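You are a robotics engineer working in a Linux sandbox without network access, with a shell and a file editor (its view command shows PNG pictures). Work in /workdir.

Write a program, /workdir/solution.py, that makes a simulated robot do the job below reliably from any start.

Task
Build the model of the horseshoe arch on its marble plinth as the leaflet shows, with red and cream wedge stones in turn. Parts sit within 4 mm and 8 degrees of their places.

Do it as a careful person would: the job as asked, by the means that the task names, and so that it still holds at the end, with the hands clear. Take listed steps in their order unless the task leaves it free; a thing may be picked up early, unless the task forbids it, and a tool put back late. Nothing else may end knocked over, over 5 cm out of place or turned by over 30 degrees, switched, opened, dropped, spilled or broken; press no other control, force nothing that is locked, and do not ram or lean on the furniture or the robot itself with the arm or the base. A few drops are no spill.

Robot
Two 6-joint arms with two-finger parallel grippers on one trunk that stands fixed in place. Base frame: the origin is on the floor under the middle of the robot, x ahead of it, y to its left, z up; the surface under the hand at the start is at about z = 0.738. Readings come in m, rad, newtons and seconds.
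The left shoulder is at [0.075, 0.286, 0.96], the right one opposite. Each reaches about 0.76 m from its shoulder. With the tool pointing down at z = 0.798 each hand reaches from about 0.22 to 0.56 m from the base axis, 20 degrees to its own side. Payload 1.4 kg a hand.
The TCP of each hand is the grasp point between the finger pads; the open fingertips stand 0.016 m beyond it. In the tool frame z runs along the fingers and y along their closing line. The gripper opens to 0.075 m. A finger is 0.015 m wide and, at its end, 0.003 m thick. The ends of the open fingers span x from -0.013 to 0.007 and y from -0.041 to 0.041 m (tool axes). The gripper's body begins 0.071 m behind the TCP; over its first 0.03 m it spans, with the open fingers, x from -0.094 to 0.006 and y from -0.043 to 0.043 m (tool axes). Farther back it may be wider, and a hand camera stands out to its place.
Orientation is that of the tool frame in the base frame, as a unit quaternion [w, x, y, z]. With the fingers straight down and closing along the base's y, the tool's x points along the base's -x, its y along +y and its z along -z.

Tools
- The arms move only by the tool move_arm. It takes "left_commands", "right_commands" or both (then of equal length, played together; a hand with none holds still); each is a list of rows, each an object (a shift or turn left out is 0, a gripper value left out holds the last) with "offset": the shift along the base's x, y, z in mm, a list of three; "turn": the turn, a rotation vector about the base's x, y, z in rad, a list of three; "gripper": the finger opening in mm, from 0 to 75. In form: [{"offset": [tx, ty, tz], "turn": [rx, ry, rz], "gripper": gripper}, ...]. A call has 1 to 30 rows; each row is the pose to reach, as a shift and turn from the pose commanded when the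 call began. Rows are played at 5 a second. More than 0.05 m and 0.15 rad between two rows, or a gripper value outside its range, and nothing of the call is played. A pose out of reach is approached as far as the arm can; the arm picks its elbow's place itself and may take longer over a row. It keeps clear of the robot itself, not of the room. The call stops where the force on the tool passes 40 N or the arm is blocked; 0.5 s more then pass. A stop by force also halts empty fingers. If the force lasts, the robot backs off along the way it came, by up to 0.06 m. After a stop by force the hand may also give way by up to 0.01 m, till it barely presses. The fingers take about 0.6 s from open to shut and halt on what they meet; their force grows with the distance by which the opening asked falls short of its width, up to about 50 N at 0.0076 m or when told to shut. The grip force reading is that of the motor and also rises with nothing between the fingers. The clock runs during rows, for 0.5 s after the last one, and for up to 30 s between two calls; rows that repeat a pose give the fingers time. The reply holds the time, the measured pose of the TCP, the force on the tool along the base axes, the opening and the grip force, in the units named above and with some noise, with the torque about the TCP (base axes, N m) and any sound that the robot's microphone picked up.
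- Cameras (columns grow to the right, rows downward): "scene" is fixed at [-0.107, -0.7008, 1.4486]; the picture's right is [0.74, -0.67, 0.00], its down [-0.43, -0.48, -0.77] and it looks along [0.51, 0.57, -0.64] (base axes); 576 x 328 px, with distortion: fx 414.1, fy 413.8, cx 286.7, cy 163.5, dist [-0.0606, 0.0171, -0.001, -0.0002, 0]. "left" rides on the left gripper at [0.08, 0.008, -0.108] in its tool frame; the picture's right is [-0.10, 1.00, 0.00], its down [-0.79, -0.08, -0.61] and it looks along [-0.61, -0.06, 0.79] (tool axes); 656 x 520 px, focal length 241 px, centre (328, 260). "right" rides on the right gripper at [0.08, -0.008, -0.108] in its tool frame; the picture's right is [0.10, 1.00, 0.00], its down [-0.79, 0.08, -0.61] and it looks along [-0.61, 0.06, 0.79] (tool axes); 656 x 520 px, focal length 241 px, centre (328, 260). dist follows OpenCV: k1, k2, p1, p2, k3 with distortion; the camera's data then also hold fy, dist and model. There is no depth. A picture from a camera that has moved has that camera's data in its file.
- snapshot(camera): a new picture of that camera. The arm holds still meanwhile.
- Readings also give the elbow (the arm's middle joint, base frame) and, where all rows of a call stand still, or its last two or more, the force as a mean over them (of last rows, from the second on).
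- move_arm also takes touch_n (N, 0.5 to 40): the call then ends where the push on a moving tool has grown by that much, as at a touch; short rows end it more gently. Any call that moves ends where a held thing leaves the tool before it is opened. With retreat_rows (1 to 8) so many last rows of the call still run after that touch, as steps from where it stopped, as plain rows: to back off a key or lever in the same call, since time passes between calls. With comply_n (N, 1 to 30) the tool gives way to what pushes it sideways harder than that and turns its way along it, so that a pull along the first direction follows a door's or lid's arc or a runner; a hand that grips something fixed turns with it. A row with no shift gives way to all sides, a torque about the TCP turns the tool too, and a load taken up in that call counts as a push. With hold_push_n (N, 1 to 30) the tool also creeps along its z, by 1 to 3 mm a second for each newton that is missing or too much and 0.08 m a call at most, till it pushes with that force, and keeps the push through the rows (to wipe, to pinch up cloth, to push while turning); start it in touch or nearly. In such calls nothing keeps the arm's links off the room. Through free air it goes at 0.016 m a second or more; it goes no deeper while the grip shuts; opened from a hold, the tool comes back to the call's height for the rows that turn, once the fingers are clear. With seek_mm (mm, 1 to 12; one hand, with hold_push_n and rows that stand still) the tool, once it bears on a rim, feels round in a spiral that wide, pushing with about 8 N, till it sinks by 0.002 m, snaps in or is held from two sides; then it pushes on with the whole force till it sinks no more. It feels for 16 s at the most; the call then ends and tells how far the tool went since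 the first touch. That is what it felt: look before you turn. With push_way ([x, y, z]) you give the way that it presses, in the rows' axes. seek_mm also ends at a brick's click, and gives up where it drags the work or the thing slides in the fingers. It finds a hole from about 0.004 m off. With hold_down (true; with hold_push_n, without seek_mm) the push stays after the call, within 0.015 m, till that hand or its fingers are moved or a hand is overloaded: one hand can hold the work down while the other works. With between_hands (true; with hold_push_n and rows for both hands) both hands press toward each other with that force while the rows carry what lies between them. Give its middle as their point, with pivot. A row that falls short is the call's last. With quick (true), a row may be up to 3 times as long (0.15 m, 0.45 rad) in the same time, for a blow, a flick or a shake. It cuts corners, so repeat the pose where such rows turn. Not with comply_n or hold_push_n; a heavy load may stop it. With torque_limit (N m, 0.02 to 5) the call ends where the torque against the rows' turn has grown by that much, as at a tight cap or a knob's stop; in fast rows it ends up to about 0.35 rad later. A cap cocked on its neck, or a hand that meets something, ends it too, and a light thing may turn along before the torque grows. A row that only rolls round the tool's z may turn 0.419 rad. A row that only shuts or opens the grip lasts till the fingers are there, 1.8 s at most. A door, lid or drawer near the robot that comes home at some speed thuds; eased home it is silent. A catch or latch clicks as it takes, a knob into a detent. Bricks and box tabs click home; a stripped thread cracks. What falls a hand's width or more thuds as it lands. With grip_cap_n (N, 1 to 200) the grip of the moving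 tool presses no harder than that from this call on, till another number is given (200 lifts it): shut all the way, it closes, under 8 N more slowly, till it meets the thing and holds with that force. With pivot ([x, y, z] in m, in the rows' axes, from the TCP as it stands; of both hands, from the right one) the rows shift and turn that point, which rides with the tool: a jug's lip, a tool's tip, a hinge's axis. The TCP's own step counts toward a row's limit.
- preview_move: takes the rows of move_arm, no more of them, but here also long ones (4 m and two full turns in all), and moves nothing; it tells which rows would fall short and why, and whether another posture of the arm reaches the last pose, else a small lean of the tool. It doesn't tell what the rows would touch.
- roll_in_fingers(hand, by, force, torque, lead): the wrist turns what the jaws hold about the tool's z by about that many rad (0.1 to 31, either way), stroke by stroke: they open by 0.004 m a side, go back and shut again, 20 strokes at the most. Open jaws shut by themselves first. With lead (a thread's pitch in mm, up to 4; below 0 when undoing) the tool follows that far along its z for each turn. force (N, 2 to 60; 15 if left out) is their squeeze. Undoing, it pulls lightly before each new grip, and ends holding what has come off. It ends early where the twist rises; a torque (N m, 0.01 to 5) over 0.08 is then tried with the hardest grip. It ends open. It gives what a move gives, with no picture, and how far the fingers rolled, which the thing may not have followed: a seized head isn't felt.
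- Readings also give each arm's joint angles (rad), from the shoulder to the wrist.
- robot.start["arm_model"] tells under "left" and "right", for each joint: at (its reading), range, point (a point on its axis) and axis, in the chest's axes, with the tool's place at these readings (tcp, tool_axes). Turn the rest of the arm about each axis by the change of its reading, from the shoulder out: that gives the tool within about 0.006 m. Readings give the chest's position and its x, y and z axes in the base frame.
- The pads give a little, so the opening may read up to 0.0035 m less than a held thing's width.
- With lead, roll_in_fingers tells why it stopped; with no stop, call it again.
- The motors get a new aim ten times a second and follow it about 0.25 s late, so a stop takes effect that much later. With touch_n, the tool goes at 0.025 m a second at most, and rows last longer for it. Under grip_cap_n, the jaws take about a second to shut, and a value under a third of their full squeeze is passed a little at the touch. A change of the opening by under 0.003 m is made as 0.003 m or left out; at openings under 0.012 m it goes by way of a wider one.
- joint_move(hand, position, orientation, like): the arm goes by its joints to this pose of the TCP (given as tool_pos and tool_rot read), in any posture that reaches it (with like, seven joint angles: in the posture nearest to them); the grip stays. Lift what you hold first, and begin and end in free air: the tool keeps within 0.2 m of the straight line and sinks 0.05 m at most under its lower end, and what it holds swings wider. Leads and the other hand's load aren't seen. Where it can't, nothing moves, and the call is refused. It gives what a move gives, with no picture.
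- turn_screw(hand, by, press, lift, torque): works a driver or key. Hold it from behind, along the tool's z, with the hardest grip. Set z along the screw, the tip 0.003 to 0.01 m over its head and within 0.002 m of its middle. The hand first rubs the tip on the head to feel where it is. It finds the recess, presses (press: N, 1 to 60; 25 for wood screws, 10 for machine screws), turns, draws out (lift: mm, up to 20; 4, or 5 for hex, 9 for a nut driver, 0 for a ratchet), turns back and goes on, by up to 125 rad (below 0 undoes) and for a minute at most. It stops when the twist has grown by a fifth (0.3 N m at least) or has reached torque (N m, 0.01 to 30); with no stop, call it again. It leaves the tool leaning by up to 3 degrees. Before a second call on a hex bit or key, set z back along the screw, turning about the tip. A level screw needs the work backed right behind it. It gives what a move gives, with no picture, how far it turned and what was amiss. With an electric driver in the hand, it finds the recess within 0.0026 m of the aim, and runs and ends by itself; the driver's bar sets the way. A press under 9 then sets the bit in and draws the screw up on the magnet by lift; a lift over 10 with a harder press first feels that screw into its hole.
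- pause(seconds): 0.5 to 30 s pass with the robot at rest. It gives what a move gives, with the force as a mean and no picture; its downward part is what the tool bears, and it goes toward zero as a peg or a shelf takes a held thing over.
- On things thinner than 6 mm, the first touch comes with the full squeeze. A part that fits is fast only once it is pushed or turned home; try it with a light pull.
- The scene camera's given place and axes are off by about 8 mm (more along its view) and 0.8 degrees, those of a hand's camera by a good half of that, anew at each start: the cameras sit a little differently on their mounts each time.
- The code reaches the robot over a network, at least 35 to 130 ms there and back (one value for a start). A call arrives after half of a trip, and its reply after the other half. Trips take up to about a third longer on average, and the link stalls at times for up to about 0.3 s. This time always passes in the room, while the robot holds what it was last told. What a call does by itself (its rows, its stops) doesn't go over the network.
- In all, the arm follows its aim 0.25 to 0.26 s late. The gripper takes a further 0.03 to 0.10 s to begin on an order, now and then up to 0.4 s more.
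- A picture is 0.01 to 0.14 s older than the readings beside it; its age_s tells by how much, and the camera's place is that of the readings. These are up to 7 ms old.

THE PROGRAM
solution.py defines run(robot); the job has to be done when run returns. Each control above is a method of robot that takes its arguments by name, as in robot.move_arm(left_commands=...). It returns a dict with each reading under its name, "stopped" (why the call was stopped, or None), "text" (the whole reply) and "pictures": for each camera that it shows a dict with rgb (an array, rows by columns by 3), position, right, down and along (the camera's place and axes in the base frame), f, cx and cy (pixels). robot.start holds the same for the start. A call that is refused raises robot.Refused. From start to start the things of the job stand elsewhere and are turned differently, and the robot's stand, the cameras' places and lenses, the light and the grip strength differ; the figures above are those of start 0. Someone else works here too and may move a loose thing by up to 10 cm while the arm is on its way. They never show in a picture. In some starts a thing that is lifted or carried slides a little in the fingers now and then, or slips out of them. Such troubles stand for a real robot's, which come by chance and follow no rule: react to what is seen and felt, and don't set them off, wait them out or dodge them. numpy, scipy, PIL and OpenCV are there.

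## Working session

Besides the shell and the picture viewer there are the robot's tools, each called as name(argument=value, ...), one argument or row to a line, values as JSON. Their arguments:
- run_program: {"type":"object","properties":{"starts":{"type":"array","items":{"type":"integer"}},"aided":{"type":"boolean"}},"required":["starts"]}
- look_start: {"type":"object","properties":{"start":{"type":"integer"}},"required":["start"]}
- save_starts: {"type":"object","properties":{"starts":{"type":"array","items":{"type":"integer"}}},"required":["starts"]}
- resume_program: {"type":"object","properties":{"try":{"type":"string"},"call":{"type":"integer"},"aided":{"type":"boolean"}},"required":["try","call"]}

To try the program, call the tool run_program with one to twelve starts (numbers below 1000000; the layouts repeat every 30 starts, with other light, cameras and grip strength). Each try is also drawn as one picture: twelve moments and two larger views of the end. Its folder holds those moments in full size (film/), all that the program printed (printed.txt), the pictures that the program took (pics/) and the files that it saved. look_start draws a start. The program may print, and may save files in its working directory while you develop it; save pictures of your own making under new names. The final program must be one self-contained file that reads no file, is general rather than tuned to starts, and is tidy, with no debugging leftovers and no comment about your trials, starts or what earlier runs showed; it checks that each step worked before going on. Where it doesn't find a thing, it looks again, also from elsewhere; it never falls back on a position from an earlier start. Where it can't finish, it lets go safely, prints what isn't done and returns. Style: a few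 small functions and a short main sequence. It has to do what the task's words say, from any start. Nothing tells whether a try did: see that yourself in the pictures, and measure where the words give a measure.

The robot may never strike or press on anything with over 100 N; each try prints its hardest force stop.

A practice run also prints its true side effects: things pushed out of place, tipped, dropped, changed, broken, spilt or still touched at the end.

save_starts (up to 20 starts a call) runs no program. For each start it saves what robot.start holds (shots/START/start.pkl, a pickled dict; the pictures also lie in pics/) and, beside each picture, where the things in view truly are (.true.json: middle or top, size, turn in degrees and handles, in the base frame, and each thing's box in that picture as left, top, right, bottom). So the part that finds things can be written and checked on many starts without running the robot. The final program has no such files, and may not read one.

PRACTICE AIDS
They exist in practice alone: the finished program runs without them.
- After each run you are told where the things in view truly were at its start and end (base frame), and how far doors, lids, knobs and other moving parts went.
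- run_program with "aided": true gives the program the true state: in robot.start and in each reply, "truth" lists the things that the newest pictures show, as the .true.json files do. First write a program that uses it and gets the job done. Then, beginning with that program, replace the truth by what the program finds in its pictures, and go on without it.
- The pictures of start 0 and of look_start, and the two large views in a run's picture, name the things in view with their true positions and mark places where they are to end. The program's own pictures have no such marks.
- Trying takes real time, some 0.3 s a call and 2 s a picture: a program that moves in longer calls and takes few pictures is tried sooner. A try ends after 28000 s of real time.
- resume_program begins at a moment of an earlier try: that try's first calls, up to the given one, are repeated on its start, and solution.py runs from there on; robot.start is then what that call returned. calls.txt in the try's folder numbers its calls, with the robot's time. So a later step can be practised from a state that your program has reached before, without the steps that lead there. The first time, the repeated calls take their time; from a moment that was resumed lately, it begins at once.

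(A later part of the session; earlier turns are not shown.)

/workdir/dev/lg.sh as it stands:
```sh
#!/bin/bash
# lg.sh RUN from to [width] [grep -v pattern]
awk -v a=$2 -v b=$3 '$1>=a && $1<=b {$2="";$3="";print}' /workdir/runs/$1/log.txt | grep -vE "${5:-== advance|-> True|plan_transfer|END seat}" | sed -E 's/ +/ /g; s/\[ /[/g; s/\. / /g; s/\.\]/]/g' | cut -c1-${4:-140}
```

```bash
cd /workdir/dev; cat src/50_planning.py
```

```text
# ---------------------------------------------------------------- planning

GAPE = 14 * MM  # how much wider than a part the fingers open
HOVER = 0.04
TRANSFER_COST = 3
FAR = 0.67  # from an arm's base; about as far as an upright hand reaches down to the table
NEAR_HOME = 0.043  # how far the plinth may be moved and still count as standing where it stood
TRUNK = np.concatenate([skin(box(*extent).reshape(-1, 3), 0.012) for extent in (  # beam, post and shoulders
    ((60, 166), (-432, 432), (780, 877)), ((60, 95), (-25, 25), (877, 1300)),
    ((40, 100), (250, 350), (877, 1025)), ((40, 100), (-350, -250), (877, 1025)))])
HAND_BALLS = np.array([(x, y, -83, 12) for x in (-83, -64, -44, -24, -5) for y in (-40, -20, 0, 20, 40)]
                      + [(x, 0, -73, 3) for x in range(-92, 5, 5)]
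                      + [(-44, 0, z, 34) for z in (-115, -145, -175)]
                      + [(x, 0, -124, 12) for x in (0, 20, 40, 60)]
                      + [(86, y, -117, 19) for y in (-20, 0, 20)]) * MM
HAND_CORNERS = np.r_[HAND_BALLS[[0, 4, 20, 24, -3, -1]], grid((5.5, -6), (15, -15), [16], [0]) * MM,
                     grid([-95], (15, -15), [-51], [2]) * MM]
SIGHT = np.linspace((0.08, 0, -0.108), PINCH, 30)[4:-4]  # the line from the camera to the fingertips


def finger_balls(width, opening):
    """Points (x, y, z, radius) on the fingers in all places from one opening to the other."""
    corners = np.roll(FINGER_SIDE, 1, 0)[:7] * MM
    line = np.concatenate([np.linspace(a, b, int(norm(b - a) / (4 * MM)) + 1, endpoint=False)
                           for a, b in zip(corners, corners[1:])])
    x, z, thick = line[(line[:, 1] > -0.016) | (np.arange(len(line)) % 2 == 0)].T
    layers = np.linspace(width / 2 + 0 * thick, opening / 2 + thick, 3)
    return np.concatenate([np.c_[x, s * y, z, 2 * MM * (z < -0.016)] for y in layers for s in (1, -1)])


def arm_balls(links):
    """Centres and radii of balls round the forearm and the wrist."""
    places = {2: [(-0.03, 0, 0), (-0.06, 0, 0.06), (-0.06, 0, 0.11), (-0.06, 0, 0.16), (-0.06, 0, 0.2)],
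              3: [(0, 0, 0), (-0.04, 0, 0.035), (-0.062, 0, WRIST)]}
    centres = np.concatenate([apply(links[:, i], points) for i, points in places.items()], 1)
    return centres, np.full(centres.shape[1], 0.044)


def leeway(q):
    return np.minimum(q - LOWEST, HIGHEST - q).min(-1)


def surface(things):
    return np.concatenate([TRUNK] + [apply(thing.pose(), thing.kind.shape.skin) for thing in things])


def arm_surface(arm):
    links = arm.links_now()
    centres = np.r_[arm_balls(links[None])[0][0], apply(links[-1], HAND_BALLS[:, :3]), links[:, :3, 3]]
    return (centres[:, None] + 0.05 * unit(RANDOM.normal(size=(60, 3)))).reshape(-1, 3)


class Room:
    """What an arm must not touch: the table, and surfaces given as points."""

    def __init__(self, *surfaces):
        self.tree = cKDTree(np.concatenate(surfaces), leafsize=32)

    def clearance(self, links, balls, enough):
        """For each posture, the gap between the room and the arm with these balls on its tool.

        Where the tool is the only link given, only the hand is checked.
        """
        gap = np.full(len(links), float(enough))
        hand = [HAND_BALLS[-10:], HAND_BALLS[25:-10], HAND_BALLS[:25], balls[::5], balls]
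        for group in [None] * (links.shape[1] > 1) + hand:
            for some in np.array_split(np.flatnonzero(gap > 0), len(gap) // 500 + 1):
                centres, radii = arm_balls(links[some]) if group is None else (
                    apply(links[some, -1], group[:, :3]), group[:, 3])
                distance = self.tree.query(centres, eps=0.03, distance_upper_bound=enough + radii.max())[0]
                height = (centres[..., 2] - TABLE) * np.where(radii > 0, 1, 2.2)  # fingertips may go lower
                gap[some] = np.minimum(gap[some], (np.minimum(distance, height) - radii).min(1))
        return gap.clip(min=0)

    def blinds(self, tools):
        """For each tool pose, whether the room keeps the camera from seeing the fingertips."""
        return np.isfinite(self.tree.query(apply(tools, SIGHT), distance_upper_bound=3 * MM)[0]).any(1)


def route(arm, room, start, goal, balls):
    """Joint postures from start to goal, by way of a raised posture near each, or None."""
    def lifted(q):
        T = arm.links(q)[-1]
        inward = unit((arm.socket - T)[:3, 3] * (1, 1, 0))
        shifts = grid([0.03, 0.07, 0.12, 0.18, 0.25, 0.32], [0, 0.12]) @ [Z, inward]
        return [q, *arm.joints_for(moved(T, shifts)).clip(LOWEST + 0.08, HIGHEST - 0.08)]

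    def leg(a, b):
        ends = link_poses(arm.side, np.array([a, b]))
        length = norm(ends[0, -1, :3, 3] - ends[1, -1, :3, 3]) + 0.1 * norm(b - a)
        gap = room.clearance(arm.links(np.linspace(a, b, int(length / 0.012) + 2)), balls, 0.035)
        floor = np.clip(min(gap[0] if a is start else 1, gap[-1] if b is goal else 1) - 1.5 * MM, None, 8 * MM)
        return length * (1 + 25 * np.mean((1 - gap / 0.035) ** 2)) if gap.min() > floor else np.inf

    best = (np.inf, None)
    firsts, lasts = [(leg(start, a), a) for a in lifted(start)], [(leg(b, goal), b) for b in lifted(goal)]
    for (up, a), (down, b) in sorted(product(firsts, lasts), key=lambda pair: pair[0][0] + pair[1][0]):
        if up + down + 0.2 * norm(b - a) < best[0]:
            best = min(best, (up + leg(a, b) + down, [start, a, b, goal]), key=lambda way: way[0])
    return best[1]


class Station:
    """A pose at which a part is taken or left, with the cost of each arm and grasp there.

    The shifts lead in from free air.  The owner is the part that is taken, or the seat.  A wide
    station is turned against its part, which the fingers turn square as they shut from wide open.
    """

    def __init__(self, kind, T, arms, room, shifts=(HOVER * Z, 0 * Z), cost=0, owner=None, wide=False):
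        self.kind, self.pose, self.arms, self.room = kind, T, arms, room
        self.shifts, self.owner, self.wide, self.checked = np.array(shifts), owner, wide, False
        self.again = self  # the station at which the part is taken after it was left here
        tools = T @ kind.likes @ kind.grasps[:, None]
        usable = tools[..., 2, 2] < -0.2
        if isinstance(owner, Seat):
            usable = (tools[..., 2, 2] < 0.3) & (kind.costs[:, None] < 2)
        usable &= (tools[..., 2, :3] @ HAND_CORNERS[:, :3].T - HAND_CORNERS[:, 3]).min(2) + tools[..., 2, 3] > (
            TABLE + MM - self.shifts[:, 2].min())
        self.costs = np.full((len(arms), *usable.shape), np.inf, np.float32)
        for costs, arm in zip(self.costs, arms):
            q = arm.joints_for(self.path(tools[usable]))
            free, needed = leeway(q).min(0), 0.04 * kind.margins[usable.nonzero()[0]]
            costs[usable] = np.where(free > needed, 2 * np.exp(-free.clip(0) / 0.1), np.inf)
            costs[usable] += (0.7 / q[..., 2].min(0)) ** 4  # a stretched arm is unsteady
            failures = sum(np.exp(-(((tools - failed) * (3, 3, 3, 30)) ** 2).sum((2, 3))) for failed in arm.failures)
            costs += failures * (1 + failures)
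        tilt = np.arccos(-tools[..., 2, 2].clip(-1, 1))
        self.costs += cost + TRANSFER_COST / 2 + kind.costs[:, None] + 0.4 * tilt ** 2
        if isinstance(owner, Thing) and not owner.parent:  # rather than try on, the part is shoved
            self.costs[self.costs > 20] = np.inf

    def path(self, tools):
        return tools + (pose(self.shifts) - np.eye(4))[:, None]

    def check(self):
        """Adds what it costs to come near other things."""
        for (costs, arm), width in product(zip(self.costs, self.arms), set(self.kind.widths)):
            grasp, like = np.nonzero(np.isfinite(costs) & (self.kind.widths == width)[:, None])
            if len(grasp) and not self.checked:
                tools = self.path(self.pose @ self.kind.likes[like] @ self.kind.grasps[grasp])
                q = solve_joints(arm.side, inv(arm.base.pose()) @ tools)
                links = arm.base.pose() @ link_poses(arm.side, q.reshape(-1, 6))
                balls = finger_balls(OPEN, OPEN) if self.wide else finger_balls(width, width + GAPE * bool(width))
                gap = self.room.clearance(links, balls, 12 * MM).reshape(q.shape[:2]).min(0)
                spare = gap / MM - 1.3 - 1.2 * self.kind.margins[grasp]
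                costs[grasp, like] += np.where(spare > 0, 2.5 * (1 - gap / (12 * MM)) ** 3 + np.exp(-spare), np.inf)
                if isinstance(self.owner, Seat) and not self.kind.round:
                    costs[grasp, like] += 1.5 * self.room.blinds(links[-len(grasp):, -1])
        self.checked = True
        return self

    def hold(self, choice):
        """The arm, the tool's pose in the part's frame, and the width, for a choice of grasp."""
        arm, grasp = np.unravel_index(choice, self.costs.shape[:2])
        like = self.kind.likes[self.costs[arm, grasp].argmin()]
        return self.arms[arm], like @ self.kind.grasps[grasp], self.kind.widths[grasp]

    def blame(self, choice):
        """Makes later plans avoid this choice of grasp here."""
        arm, grasp, _ = self.hold(choice)
        arm.failures.append(self.pose @ grasp)


def cheapest_chain(layers):
    """The cheapest way through one station of each layer, as cost, stations and grasps."""
    def leave_and_take(station):
        return station.costs.min(2).ravel(), station.again.costs.min(2).ravel()

    if not all(layers):
        return np.inf, [], []
    tables = {id(layer): np.array([leave_and_take(station) for station in layer]) for layer in layers}
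    while True:
        total, trail = np.zeros(len(layers[0])), []
        for before, after in zip(layers, layers[1:]):
            taken = total[:, None] + tables[id(before)][:, 1]
            left = taken.min(0) + tables[id(after)][:, 0]
            total = left.min(1)
            trail.append((taken.argmin(0), left.argmin(1)))
        if np.isinf(total.min()):
            return np.inf, [], []
        picks, choices = [total.argmin()], []
        for origin, choice in reversed(trail):
            choices.insert(0, choice[picks[0]])
            picks.insert(0, origin[choices[0]])
        if all(layer[i].checked for layer, i in zip(layers, picks)):
            return total.min(), [layer[i] for layer, i in zip(layers, picks)], choices
        for layer, i in zip(layers, picks):
            if not layer[i].checked:
                layer[i].check().again.check()
                tables[id(layer)][i] = leave_and_take(layer[i])


def floor_space(world, wider):
    """A function that tells how much free table there is round points: where the things were laid out, or so much wider."""
    taken = cKDTree(np.concatenate([surface(world.standing()), *world.reserved])[::3, :2])
    return lambda points: np.minimum(taken.query(points[:, :2])[0], world.inside(points, wider) + 0.045)


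def free_spots(world, space):
    """Roomy places on the table that do not lie behind the plinth."""
    cells = world.cells[::3, ::3].reshape(-1, 3) * (1, 1, 0)
    x, y, _ = (cells - world.plinth.middle()).T
    room, spots = space(cells) * (x < np.abs(y) - 0.18), []
    while len(spots) < 20 and room.max() > 0.04:
        spots.append(cells[room.argmax()])
        room[norm(cells - spots[-1], axis=1) < 0.06] = 0
    return spots


def stops_for(world, arms, kind, rests, tips=(), gap=0.5 * MM, wider=0):
    """Stations at which a part can be let go on the table: in these resting poses, or tipped from the first."""
    room, space, stops = Room(surface(world.standing())), floor_space(world, wider), []
    ways = [(rest, rest) for rest in rests]
    ways += [(kind.resting(-(pose(turn=tip * Y) @ rests[0])[2, :3]), rests[0]) for tip in tips]
    for (rank, spot), (i, (left, rest)) in product(enumerate(free_spots(world, space)), enumerate(ways)):
        cost = min(i, 1) + 0.02 * rank + np.exp((np.min(world.ground, 0)[0] - spot[0]) / 0.04)
        for T in pose(spot) @ spins(Z, 1 if kind.round and abs(left[2, 2]) > 0.99 else 12):
            if space(apply(T @ left, kind.shape.skin[::5])).min() > 0.014:
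                stops.append(Station(kind, T @ left, arms, room, (HOVER * Z, gap * Z), cost))
                if gap > MM or left is not rest:
                    stops[-1].again = Station(kind, T @ rest, arms, room, cost=cost)
    return stops


def sources_for(arms, part, others, T):
    """Stations at which a part can be taken from pose T among these surfaces: square on, or else askew."""
    middle, stations = apply(T, part.kind.shape.middle), []
    askew = [turn for turn in span(0.6, 0.15) if turn and not part.kind.round]
    for turns, leans, bearable in (([0], [0], 4.5), (askew, [0], 8), ([0], (-1, 1), 8), (askew, (-1, 1), 0)):
        room = turns and Room(others, *[apply(T, part.kind.shape.skin)] * any(turns))
        stations += [Station(part.kind, pose(middle, 0.035 * lean * Y) @ pose(turn=turn * Z) @ pose(-middle) @ T,
                             arms, room, cost=abs(lean) + bool(turn) + 6 * abs(turn), owner=part, wide=bool(turn))
                     for turn, lean in product(turns, leans)]
        if any(station.check().costs.min() < bearable for station in stations):
            break
    return stations


def source_in_hand(arms, part):
    """The station of a part that a hand holds already."""
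    kind = part.kind.held_by(inv(part.relative()), part.parent.width)
    station = Station(kind, part.pose(), arms, None, owner=part)
    station.costs[:], station.checked = np.inf, True
    station.costs[arms.index(part.parent), -1] = 0
    return station


def plan_transfer(world, arms, parts, seats):
    """The stations and grasps by which one of the parts gets to a seat, or with no seats aside."""
    sources, axes = [], world.plinth.pose()[:3, :3].T
    for part in parts:
        others = surface(world.standing(part))
        if part.parent in arms:
            sources.append(source_in_hand(arms, part))
        elif part.parent:
            sources += [Station(part.kind, part.pose(), arms, Room(others), (shifts - shifts[-1]) @ axes, owner=part)
                        for shifts, _ in part.seat.ways[:1]]
        else:
            sources += sources_for(arms, part, others, part.pose())
    kind, room = sources[0].kind, Room(surface(t for t in world.standing() if not t.parent or t not in parts))
    goals = [Station(kind, world.plinth.pose() @ seat.local, arms, room, shifts @ axes, cost, seat)
             for seat in seats for shifts, cost in seat.ways]
    best = cheapest_chain([sources, goals])
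    usual = kind.rests[:2 if parts[0].kind in STONES else 1]
    tips = () if kind.round or parts[0].kind is TYMPANUM else (0.25, -0.25)
    for ways in ((usual,), (kind.rests[:kind.steady] if world.upset else usual, tips), (usual, (), 4 * MM),
                 (usual, (), 0.5 * MM, 0.08)):
        stops = []
        for count in (1, 2, 3) if any(np.isfinite(source.costs.min()) for source in sources) else ():
            if best[0] > (count + 1.5) * TRANSFER_COST:
                stops = stops or stops_for(world, arms, kind, *ways)
                layers = [sources] + [stops] * count + [goals] * bool(seats)
                best = min(best, cheapest_chain(layers), key=lambda plan: plan[0])
        if best[1]:
            break
    return best[1:]


def has_toppled(part):
    """Whether it is the panel and lies on a face, where the fingers cannot span it."""
    return part.kind is TYMPANUM and not part.parent and abs(part.pose()[2, 1]) > 0.7


def raised(T):
    """The pose in which the panel stands once it is swung up from pose T onto its foot."""
    return facing(np.r_[T[:2, 3], TABLE], -T[:3, 2]) @ pose(18.45 * MM * X, np.pi / 2 * Z)


def swings_for(arms, panel, others, T):
    """Stations whose shifts lead a fingertip under the upper flange of the panel at pose T, and round its foot."""
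    room, hinge, stations = Room(others), raised(T) @ pose(18.45 * MM * Y, -np.pi / 2 * Z), []
    free = room.tree.query(apply(raised(T), panel.kind.shape.skin[::4]))[0].min() > 5 * MM
    for around in span(0.5, 0.25):
        y, radius = 55 * np.sin(around), np.hypot(ARCH_CENTRE + 55 * np.cos(around), 30)
        arc = [(-radius * np.cos(a), y, radius * np.sin(a) + 4) for a in np.linspace(0.23, np.pi / 2, 7)]
        lead_in = [np.add(arc[0], (-15, 0, rise)) for rise in (40, 0)]
        shifts = np.array([*lead_in, *arc, (46, y, radius), (46, y, radius + 40)]) * MM  # the foot may slide a little
        stations.append(Station(FLANGE, hinge, arms, room, shifts @ hinge[:3, :3].T, 8 * around ** 2 if free else np.inf))
    return stations


def cost_to_take(arms, part, others, T=None):
    stations = (swings_for if has_toppled(part) else sources_for)(arms, part, others, part.pose() if T is None else T)
    return min(station.check().costs.min() for station in stations)


def shoved(part, shift, lever):
    """Roughly the pose of a part after a push by the shift, so far to the left of its middle."""
    share = 1 / (1 + (lever / 0.058) ** 2)
    turn = -share * norm(shift) * lever / 0.058 ** 2
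    return pose(part.middle() + share * shift, turn * Z) @ pose(-part.middle()) @ part.pose()


def cost_after_shove(arms, part, others, T):
    """The cost to take a part at pose T.  The lying panel may need more shoves, till its top faces an arm."""
    rays = [(apply(T, part.kind.shape.middle) - arm.socket[:3, 3]) * (1, 1, 0) for arm in arms]
    shoves = [40 * norm(turn_onto(ray, -T[:3, 2])) + 1500 * (norm(ray) - 0.52) ** 2 for ray in rays]
    return min(cost_to_take(arms, part, others, T), 20 + min(shoves) if has_toppled(part) else np.inf)


def ray_to(arms, part):
    """The level shift from the nearest arm's base to a part."""
    return min(((part.middle() - arm.socket[:3, 3]) * (1, 1, 0) for arm in arms), key=norm)


def holds_for(arms, part, way, lever):
    """Places from which shut fingers can move a part that way: beside it, over its far edge, or in its bore."""
    T = part.pose()
    body = apply(T, part.kind.shape.skin)
    under = np.r_[part.middle()[:2], body[:, 2].min()] + lever * np.cross(Z, way)
    body = body[body[:, 2] > under[2] + 5 * MM]
    brow = body[(body @ (Z - way) - np.abs((body - under) @ np.cross(way, Z))).argmax()]
    holds = [(BESIDE, under + (((body - under) @ way).min() - 0.013) * way)]
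    if body[:, 2].max() < under[2] + 0.045 and norm(ray_to(arms, part)) + 2 * part.kind.shape.radius > FAR and not lever:
        holds += [(BROW, brow + (3 * Z - beyond * way) * MM) for beyond in (13, 8, 4)]
        if part.kind not in STONES and abs(T[2, 2]) > 0.99:
            holds += [(BORE, np.r_[T[:2, 3], body[:, 2].max()] + (3 * Z - 2 * way) * MM)]
    return holds


def plan_shove(world, arms, part):
    """A station at a part, and the shift by which shut fingers bring the part within grasp from there."""
    others, body = surface(world.standing(part)), apply(part.pose(), part.kind.shape.skin)
    room, beside, body = Room(others), Room(others, body), body[body[:, 2] > body[:, 2].min() + 5 * MM]
    gap, best = min(room.tree.query(body)[0].min(), 4 * MM) - MM, (np.inf, None, None)
    pushes = [(way, 0) for way in spins(Z, 16)[:, :3, :3] @ -unit(ray_to(arms, part))]
    pushes += [(raised(part.pose())[:3, 1], lever) for lever in (0.038, -0.038) if has_toppled(part)]  # these turn it
    for length, (way, lever) in product((0.03, 0.06, 0.1, 0.14), pushes):
        motion, shift = shoved(part, length * way, lever) @ inv(part.pose()), (length + 0.008) * way
        inside = world.inside(np.array([part.middle(), apply(motion, part.middle())]))
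        if 60 * length > best[0] or inside[1] < min(inside[0], 0) or room.tree.query(
                np.linspace(body, apply(motion, body), 12)[:, ::4])[0].min() < gap:
            continue
        cost = 60 * length + cost_after_shove(arms, part, others, shoved(part, 0.8 * length * way, lever))
        for rank, (kind, place) in enumerate(holds_for(arms, part, way, lever)) if cost < best[0] else ():
            station = Station(kind, facing(place, way), arms, beside, cost=2 * rank + 8 * (kind is BORE))
            if cost + station.check().costs.min() - 4 < best[0]:
                path = (shift / 2, shift, shift + HOVER * Z)
                station.costs += Station(kind, station.pose, arms, room, path).check().costs
                best = min(best, (cost + station.costs.min() - 6, station, shift), key=lambda plan: plan[0])
    return best[1:]


def lane_to(arms, part, length):
    """Points on a strip of the table that leads from a part toward the nearest arm."""
    way = -unit(ray_to(arms, part))
    return part.middle() + grid(np.arange(0, length, 0.005), span(0.03, 0.01)) @ [way, np.cross(Z, way)]


def blockers(world, arms, part):
    """Loose parts that have to go before this one can be taken, or be drawn near from afar."""
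    staying = [thing for thing in world.standing() if thing not in world.loose()]
    going = []
    if np.isfinite(cost_to_take(arms, part, surface(staying))):
        for other in sorted(world.loose(), key=lambda other: -norm(other.middle() - part.middle()))[:-1]:
            far = norm(other.middle() - part.middle()) > 0.3
            free = far or np.isfinite(cost_to_take(arms, part, surface(staying + [other])))
            (staying if free else going).append(other)
    elif norm(ray_to(arms, part)) > FAR:
        going = [other for other in in_the_way(world, lane_to(arms, part, 0.13)) if other is not part]
    return going


def free_grasps(steps):
    """For each seat from the springers on, the tool poses that the model itself leaves free."""
    ground = pose((1, 0, TABLE))
    built, result = [apply(ground, PLINTH.shape.skin)], []
    for step in steps:
        room = Room(*built)
        for seat in step:
            kind = seat.kind
            built.append(apply(ground @ seat.local, kind.shape.skin))
            if not kind.round:
                tools = (seat.local @ kind.likes @ kind.grasps[kind.costs < 1.2, None]).reshape(-1, 4, 4)
                tools = tools + (pose(seat.ways[-1][0]) - np.eye(4))[:, None]
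                balls = finger_balls(kind.widths[0], kind.widths[0] + GAPE)
                gap = room.clearance(ground @ tools[-1, :, None], balls, 4 * MM)
                result.append(tools[0, (gap > 3 * MM) & (tools[0, :, 2, 2] < 0.3)])
    return result


def sweep(start, goal):
    """Points of the table that the plinth passes over between two poses."""
    slab = PLINTH.shape.skin[PLINTH.shape.skin[:, 2] < 2 * MM][::3]
    return np.linspace(apply(start, slab), apply(goal, slab), 5)[1:].reshape(-1, 3)


def plan_stand(world, arms, home, grasps):
    """A pose in which the arms reach all seats of the plinth, or None if it may stay.

    It is near the plinth's home unless the model cannot be built there.
    """
    def awkwardness(T):
        return sum(8 / (0.1 + sum((leeway(arm.joints_for(T @ tools)) > 0.07).sum() for arm in arms)) ** 1.5
                   for tools in grasps)

    stands = [(moved(home, (x, y, 0), turn * Z), abs(turn) + 5 * abs(y))
              for x, y, turn in grid(span(0.042, 0.0105)[:5], span(0.042, 0.021), span(0.36, 0.06))
              if np.hypot(x, y) < NEAR_HOME]
    stands += [(home @ pose(-y * Y), 8 + 20 * y) for y in np.arange(0.06, 0.18, 0.01)
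               if world.inside(apply(home, [-y * Y]))[0] > 0]
    now, leaflet = world.plinth.pose(), cKDTree(surface([world.leaflet])[:, :2])
    best = (awkwardness(now) - 1.5, None)
    for T, cost in stands:
        if cost < best[0] and leaflet.query(sweep(now, T)[:, :2])[0].min() > 0.008:
            cost += awkwardness(T) + 0.4 * len(in_the_way(world, sweep(now, T)))
            best = min(best, (cost, T), key=lambda stand: stand[0])
    return best[1]


def in_the_way(world, points):
    tree = cKDTree(points[:, :2])
    return [part for part in world.loose()
            if tree.query(apply(part.pose(), part.kind.shape.corners)[:, :2])[0].min() < 0.012]


def viewpoint(world, arms, point, used, ideal=None):
    """An arm and a tool pose that show the point, not from where it was looked at before.

    The camera comes near the ideal place; with none it looks down from a forearm's length.
    """
    room, best = Room(surface(world.standing())), (np.inf, None, None)
    for arm in arms:
        turn, radius, z = grid(span(0.9, 0.15), np.arange(0.14, 0.56, 0.04), (1, 1.05, 1.1, 1.15)).T
        outward = pose(turn=np.outer(turn, Z))[:, :3, :3] @ unit((point - arm.socket[:3, 3]) * (1, 1, 0))
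        eyes = arm.socket[:3, 3] * (1, 1, 0) + outward * radius[:, None] + np.outer(z, Z)
        rays = unit(point - eyes)
        right = unit(np.cross(Z + outward * 0.7, rays))
        cameras = pose(eyes)
        cameras[:, :3, :3] = np.stack([right, np.cross(rays, right), rays], 2)
        tools = cameras @ pose(turn=-0.36 * X) @ inv(arm.mount)
        q = arm.joints_for(tools)
        costs = 0.08 * norm(q - arm.q, axis=1) + (3 * np.abs(norm(point - eyes, axis=1) - 0.36) + rays[:, 2]
                                                  if ideal is None else 6 * norm(eyes - ideal, axis=1))
        for eye in used:
            costs += np.exp(-(norm(eyes - eye, axis=1) / 0.13) ** 2)
        safe = (tools[:, 2, 3] > 0.92) if world.leaflet else (tools[:, 2, 3] > 1.03) & (radius < 0.31)
        costs[~safe | (leeway(q) < 0.1) | (stretch(q - 0.1) > 0) | (eyes[:, 0] < 0.18)] = np.inf
        for i in np.argsort(costs):
            if costs[i] < best[0] and not world.hidden(point, eyes[i]) and room.clearance(
                    arm.links(q[i])[None], finger_balls(OPEN, OPEN), 0.05) >= 0.05:
                best = (costs[i], arm, tools[i])
    return best[1:]
```

```bash
cd /workdir/dev; ./lg.sh 076_start335 0 9999 150 | grep -v "^[0-9]* *look " | tail -130
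```

```text
191 pic66 l off [-0.9 -0.5 -5.6] [2 15 -2] w29.8 n18 mar 0.07/0.7 cre 0.83/1.0 sha 0.83/1.0 LOW marble[550 -0]
194 find_plinth
194 pic67 l off [11.6 -11.8 28.5] [-59 -65 -1] w29.8 n18 mar 0.10/0.6 cre 0.90/1.0 sha 0.76/0.7 LOW marble[550 -0]
196 find_plinth
196 pic68 l off [11.7 -12.3 28.1] [-61 -67 -3] w29.8 n18 mar 0.08/0.6 cre 0.90/1.0 sha 0.74/0.7 LOW marble[550 -0]
198 find_plinth
198 pic69 l off [11.7 -12.4 28 ] [-60 -67 -3] w29.8 n18 mar 0.09/0.7 cre 0.89/1.0 sha 0.75/0.7 LOW marble[550 -0]
200 find_plinth
200 pic70 l off [11.3 -12.4 28.2] [-55 -63 -6] w29.8 n18 mar 0.07/0.7 cre 0.87/1.0 sha 0.75/0.7 LOW marble[550 -0]
201 !! SETBACK the hand does not get to its place
201 PRINT Setback: the hand does not get to its place
201 draw_plinth_near
201 pull_rod -0.072 [-38 -3 0]
203 find_plinth
203 pic71 l off [-0.2 -0.2 -5.4] [-0 12 -0] w29.8 n18 mar 0.09/0.7 cre 0.75/1.0 sha 0.83/1.0 LOW marble[550 -0]
206 find_plinth
206 pic72 l off [12.5 -12.4 28.5] [-62 -69 -1] w29.8 n18 mar 0.09/0.6 cre 0.91/1.0 sha 0.74/0.7 LOW marble[550 -0]
208 find_plinth
208 pic73 l off [12.5 -12.7 28.5] [-61 -71 -2] w29.8 n18 mar 0.08/0.6 cre 0.90/1.0 sha 0.75/0.7 LOW marble[550 -0]
210 find_plinth
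210 pic74 l off [12.4 -12.7 28.5] [-61 -71 -2] w29.8 n18 mar 0.10/0.6 cre 0.89/1.0 sha 0.76/0.7 LOW marble[550 -0]
212 find_plinth
212 pic75 l off [13 -13.1 28.3] [-64 -77 -3] w29.8 n18 mar 0.08/0.6 cre 0.90/1.0 sha 0.75/0.7 LOW marble[550 -0]
213 !! SETBACK the hand does not get to its place
213 PRINT Setback: the hand does not get to its place
213 draw_plinth_near
213 pull_rod -0.072 [-38 -3 0]
215 find_plinth
215 pic76 l off [0.3 -0.1 -4 ] [8 10 0] w29.8 n18 mar 0.07/0.6 cre 0.72/1.0 sha 0.82/1.0 LOW marble[550 -0]
218 find_plinth
218 pic77 l off [12.7 -11.4 28.9] [-62 -72 0] w29.8 n18 mar 0.08/0.6 cre 0.88/1.0 sha 0.78/0.8 LOW marble[550 -0]
220 find_plinth
220 pic78 l off [12.8 -11.8 28.7] [-63 -74 -0] w29.8 n18 mar 0.09/0.6 cre 0.89/1.0 sha 0.78/0.8 LOW marble[550 -0]
222 find_plinth
222 pic79 l off [14.2 -13.5 28.5] [-67 -80 -5] w29.8 n18 mar 0.07/0.6 cre 0.90/1.0 sha 0.77/0.8 LOW marble[550 -0]
224 find_plinth
224 pic80 l off [13.5 -12.9 28.8] [-64 -77 -1] w29.8 n18 mar 0.06/0.6 cre 0.91/1.0 sha 0.74/0.8 LOW marble[550 -0]
225 !! SETBACK the hand does not get to its place
225 PRINT Setback: the hand does not get to its place
225 draw_plinth_near
225 pull_rod -0.072 [-38 -3 0]
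227 find_plinth
227 pic81 l off [0.4 1.3 -3.9] [10 7 2] w29.8 n18 mar 0.09/0.7 cre 0.71/1.0 sha 0.82/1.0 LOW marble[550 -0]
230 find_plinth
230 pic82 l off [11.7 -11.4 28.4] [-61 -65 -0] w29.8 n18 mar 0.10/0.6 cre 0.90/1.0 sha 0.76/0.7 LOW marble[550 -0]
232 find_plinth
232 pic83 l off [12.1 -12.1 28.4] [-60 -70 -3] w29.8 n18 mar 0.11/0.6 cre 0.87/1.0 sha 0.74/0.7 LOW marble[550 -0]
234 find_plinth
234 pic84 l off [12.3 -12.4 28.2] [-62 -71 -5] w29.8 n18 mar 0.11/0.6 cre 0.90/1.0 sha 0.75/0.7 LOW marble[550 -0]
236 find_plinth
236 pic85 l off [12.2 -12.4 28.2] [-61 -71 -5] w29.8 n18 mar 0.09/0.6 cre 0.89/1.0 sha 0.75/0.7 LOW marble[550 -0]
237 !! SETBACK the hand does not get to its place
237 PRINT Setback: the hand does not get to its place
237 draw_plinth_near
237 pull_rod -0.072 [-38 -3 0]
239 find_plinth
239 pic86 l off [-0 1.2 -5.1] [11 11 5] w29.8 n18 mar 0.07/0.7 cre 0.78/1.0 sha 0.80/1.0 LOW marble[550 -0]
242 find_plinth
242 pic87 l off [12.1 -11 29.3] [-56 -66 1] w29.8 n18 mar 0.10/0.6 cre 0.90/1.0 sha 0.76/0.8 LOW marble[550 -0]
244 find_plinth
244 pic88 l off [12 -12.2 28.9] [-59 -67 2] w29.8 n18 mar 0.09/0.6 cre 0.90/1.0 sha 0.76/0.7 LOW marble[550 -0]
246 find_plinth
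246 pic89 l off [12.6 -13 28.5] [-64 -71 1] w29.8 n18 mar 0.08/0.6 cre 0.90/1.0 sha 0.75/0.7 LOW marble[550 -0]
248 find_plinth
248 pic90 l off [13.7 -14.5 27.5] [-71 -79 -6] w29.8 n18 mar 0.07/0.6 cre 0.91/1.0 sha 0.74/0.7 LOW marble[550 -0]
249 !! SETBACK the hand does not get to its place
249 PRINT Setback: the hand does not get to its place
249 draw_plinth_near
249 pull_rod -0.072 [-38 -3 0]
251 find_plinth
251 pic91 l off [-0.5 -0.1 -4.9] [5 14 1] w29.8 n18 mar 0.08/0.7 cre 0.82/1.0 sha 0.83/1.0 LOW marble[550 -0]
254 find_plinth
254 pic92 l off [11.9 -11.7 28.3] [-61 -68 -2] w29.8 n18 mar 0.10/0.6 cre 0.88/1.0 sha 0.75/0.7 LOW marble[550 -0]
256 find_plinth
256 pic93 l off [11.5 -11.9 28.5] [-59 -68 -1] w29.8 n18 mar 0.08/0.6 cre 0.90/1.0 sha 0.74/0.7 LOW marble[550 -0]
258 find_plinth
258 pic94 l off [11.6 -12.7 27.9] [-61 -66 -4] w29.8 n18 mar 0.10/0.6 cre 0.90/1.0 sha 0.73/0.7 LOW marble[550 -0]
260 find_plinth
260 pic95 l off [11.3 -12.3 28.3] [-57 -66 -3] w29.8 n18 mar 0.10/0.6 cre 0.90/1.0 sha 0.75/0.7 LOW marble[550 -0]
261 !! SETBACK the hand does not get to its place
261 PRINT Setback: the hand does not get to its place
261 draw_plinth_near
261 pull_rod -0.072 [-38 -3 0]
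263 find_plinth
263 pic96 l off [-0.4 0.4 -3.9] [6 12 1] w29.8 n18 mar 0.10/0.7 cre 0.82/1.0 sha 0.83/1.0 LOW marble[550 -0]
266 find_plinth
266 pic97 l off [13.1 -11.7 28.9] [-63 -72 -1] w29.8 n18 mar 0.10/0.6 cre 0.89/1.0 sha 0.76/0.8 LOW marble[550 -0]
268 find_plinth
268 pic98 l off [13 -11.8 28.8] [-64 -72 0] w29.8 n18 mar 0.09/0.6 cre 0.91/1.0 sha 0.76/0.7 LOW marble[550 -0]
270 find_plinth
270 pic99 l off [13 -11.9 28.8] [-64 -72 0] w29.8 n18 mar 0.10/0.6 cre 0.90/1.0 sha 0.78/0.7 LOW marble[550 -0]
272 find_plinth
272 pic100 l off [13 -12 28.7] [-64 -73 -0] w29.8 n18 mar 0.10/0.6 cre 0.91/1.0 sha 0.75/0.7 LOW marble[550 -0]
273 !! SETBACK the hand does not get to its place
273 PRINT Setback: the hand does not get to its place
273 draw_plinth_near
273 pull_rod -0.072 [-38 -3 0]
275 find_plinth
275 pic101 l off [-0.8 0.6 -5 ] [6 12 1] w29.8 n18 mar 0.10/0.7 cre 0.82/1.0 sha 0.82/1.0 LOW marble[550 -0]
278 find_plinth
278 pic102 l off [11.2 -11.9 28 ] [-60 -64 -3] w29.8 n18 mar 0.09/0.6 cre 0.91/1.0 sha 0.77/0.6 LOW marble[550 -0]
280 find_plinth
280 pic103 l off [11.3 -11.6 28.5] [-57 -66 -3] w29.8 n18 mar 0.11/0.6 cre 0.87/1.0 sha 0.76/0.7 LOW marble[550 -0]
282 find_plinth
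282 pic104 l off [11.5 -12 28.3] [-58 -67 -4] w29.8 n18 mar 0.10/0.6 cre 0.91/1.0 sha 0.75/0.7 LOW marble[550 -0]
284 find_plinth
284 pic105 l off [11.3 -11.9 28.4] [-57 -66 -3] w29.8 n18 mar 0.10/0.7 cre 0.89/1.0 sha 0.76/0.7 LOW marble[550 -0]
285 !! SETBACK the hand does not get to its place
285 PRINT Setback: the hand does not get to its place
285 draw_plinth_near
285 pull_rod -0.072 [-38 -3 0]
287 find_plinth
287 pic106 l off [-0.5 0.8 -4.6] [6 11 0] w29.8 n18 mar 0.08/0.7 cre 0.74/1.0 sha 0.83/1.0 LOW marble[550 -0]
290 find_plinth
290 pic107 l off [11.4 -10.7 29 ] [-58 -65 3] w29.8 n18 mar 0.09/0.6 cre 0.91/1.0 sha 0.76/0.7 LOW marble[550 -0]
292 find_plinth
292 pic108 l off [12.7 -12.4 28.9] [-60 -71 -2] w29.8 n18 mar 0.08/0.6 cre 0.88/1.0 sha 0.76/0.7 LOW marble[550 -0]
294 find_plinth
294 pic109 l off [12.8 -13.3 28.1] [-64 -72 -4] w29.8 n18 mar 0.09/0.6 cre 0.90/1.0 sha 0.76/0.7 LOW marble[550 -0]
296 find_plinth
296 pic110 l off [12.9 -13.3 28.1] [-66 -75 -2] w29.8 n18 mar 0.09/0.6 cre 0.89/1.0 sha 0.74/0.7 LOW marble[550 -0]
297 !! SETBACK the hand does not get to its place
297 PRINT Setback: the hand does not get to its place
297 draw_plinth_near
297 pull_rod -0.072 [-38 -3 0]
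299 find_plinth
299 pic111 l off [-1.1 1.3 -5.6] [9 15 2] w29.8 n18 mar 0.10/0.7 cre 0.80/1.0 sha 0.84/1.0 LOW marble[550 -0]
302 !! SETBACK stopped in row 23 (left hand): the arm was blocked; the commanded pose is now the measured one
302 PRINT Setback: stopped in row 23 (left hand): the arm was blocked; the commanded pose is now the measured one
303 PRINT Not in place: column foot, column foot, column shaft, column shaft, column capital, column capital, springer block, springer block, tympanum
```

```bash
cd /workdir/dev; ./lg.sh 076_start335 60 130 190 | head -90
```

```text
60 pic22 r off [-0.2 -1.9 -4.5] [-5 6 -1] w29.6 n18 mar 0.61/0.4 red 0.74/0.8 cre 0.77/0.3 load [-0.1 -0.1 0.3 -1.9 7.7 2.6]
60 -> [[St(red [484 -42 785]) St(red [630 -222 751])] [1681]]
60 place St(red [630 -222 751]) 1681 right tilt 28 grip [-1 0.1 4.7] w30 cost 3.3 q [8 58 68 24 95 4]
62 pic23 r off [1.2 2.5 4.6] [-3 -6 -3] w29.6 n18 mar 0.44/0.3 red 0.87/0.8 cre 0.80/1.0 load [-0.2 -0.1 0.3 -0.2 8.3 0.9]
67 pic24 r off [-2.2 -0 -7.4] [-2 9 -2] w43.6 n18 mar 0.46/0.3 red 0.88/1.0 cre 0.81/1.0
67 pull_rod -0.072 [-38 -4 0]
70 pic25 l off [1.7 -0.8 6.1] [1 -7 -3] w29.6 n18 mar 0.73/0.5 sha 0.82/0.9 foo 0.90/1.0
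73 pic26 l off [0.6 0.2 -1.5] [5 2 1] w29.6 n18 mar 0.43/0.8 sha 0.75/0.7 cre 0.86/0.2
85 pic27 l off [-0.7 -0.5 -3.9] [6 1 -2] w29.8 n18 mar 0.74/0.6 sha 0.87/1.0 red 0.84/0.7
85 pull_rod 0.072 [-37 -6 0]
88 pic28 r off [1.5 -2.2 5.1] [5 -10 -6] w29.6 n18 mar 0.82/0.5 foo 0.88/1.0 red 0.79/0.2
91 pic29 r off [0.4 -0.6 0.3] [1 -4 -1] w29.6 n18 mar 0.49/0.8 cre 0.71/0.4 red 0.86/0.9
103 pic30 r off [-1.6 0.2 -4 ] [0 2 1] w29.8 n18 mar 0.73/0.6 foo 0.87/1.0 red 0.80/0.8
103 pull_rod -0.072 [-38 -3 0]
107 find_plinth
107 pic31 l off [-0.7 1 -3 ] [1 10 7] w29.8 n18 mar 0.07/0.6 cre 0.77/1.0 sha 0.82/1.0 LOW marble[550 -0]
110 find_plinth
110 pic32 l off [8.9 -17.4 26.3] [-63 -68 -9] w29.8 n18 mar 0.07/0.5 cre 0.87/1.0 sha 0.82/0.5
112 find_plinth
112 pic33 l off [9.3 -17.8 26.2] [-62 -69 -13] w29.8 n18 mar 0.06/0.5 cre 0.88/1.0 sha 0.83/0.6
114 find_plinth
114 pic34 l off [9.9 -18.2 25.9] [-68 -78 -13] w29.8 n18 mar 0.07/0.5 cre 0.88/1.0 sha 0.79/0.6
116 find_plinth
116 pic35 l off [9.5 -18 26.2] [-63 -71 -14] w29.8 n18 mar 0.08/0.5 cre 0.88/1.0 sha 0.80/0.6
117 !! SETBACK the hand does not get to its place
117 PRINT Setback: the hand does not get to its place
117 draw_plinth_near
117 pull_rod -0.072 [-38 -3 0]
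119 find_plinth
119 pic36 l off [-1.6 -0.3 -7.3] [3 15 -2] w29.8 n18 mar 0.08/0.6 cre 0.75/1.0 sha 0.81/1.0 LOW marble[550 -0]
122 find_plinth
122 pic37 l off [10.9 -14.6 27.8] [-60 -67 -6] w29.8 n18 mar 0.07/0.6 cre 0.88/1.0 sha 0.78/0.6 LOW marble[550 -0]
124 find_plinth
124 pic38 l off [11.4 -14.9 27.7] [-64 -73 -4] w29.8 n18 mar 0.07/0.7 cre 0.87/1.0 sha 0.78/0.6 LOW marble[550 -0]
126 find_plinth
126 pic39 l off [11.4 -15.1 27.6] [-65 -75 -4] w29.8 n18 mar 0.07/0.6 cre 0.89/1.0 sha 0.80/0.6 LOW marble[550 -0]
128 find_plinth
128 pic40 l off [11.1 -14.8 28.1] [-61 -71 -2] w29.8 n18 mar 0.06/0.7 cre 0.88/1.0 sha 0.77/0.6 LOW marble[550 -0]
129 !! SETBACK the hand does not get to its place
129 PRINT Setback: the hand does not get to its place
129 draw_plinth_near
129 pull_rod -0.072 [-38 -3 0]
```

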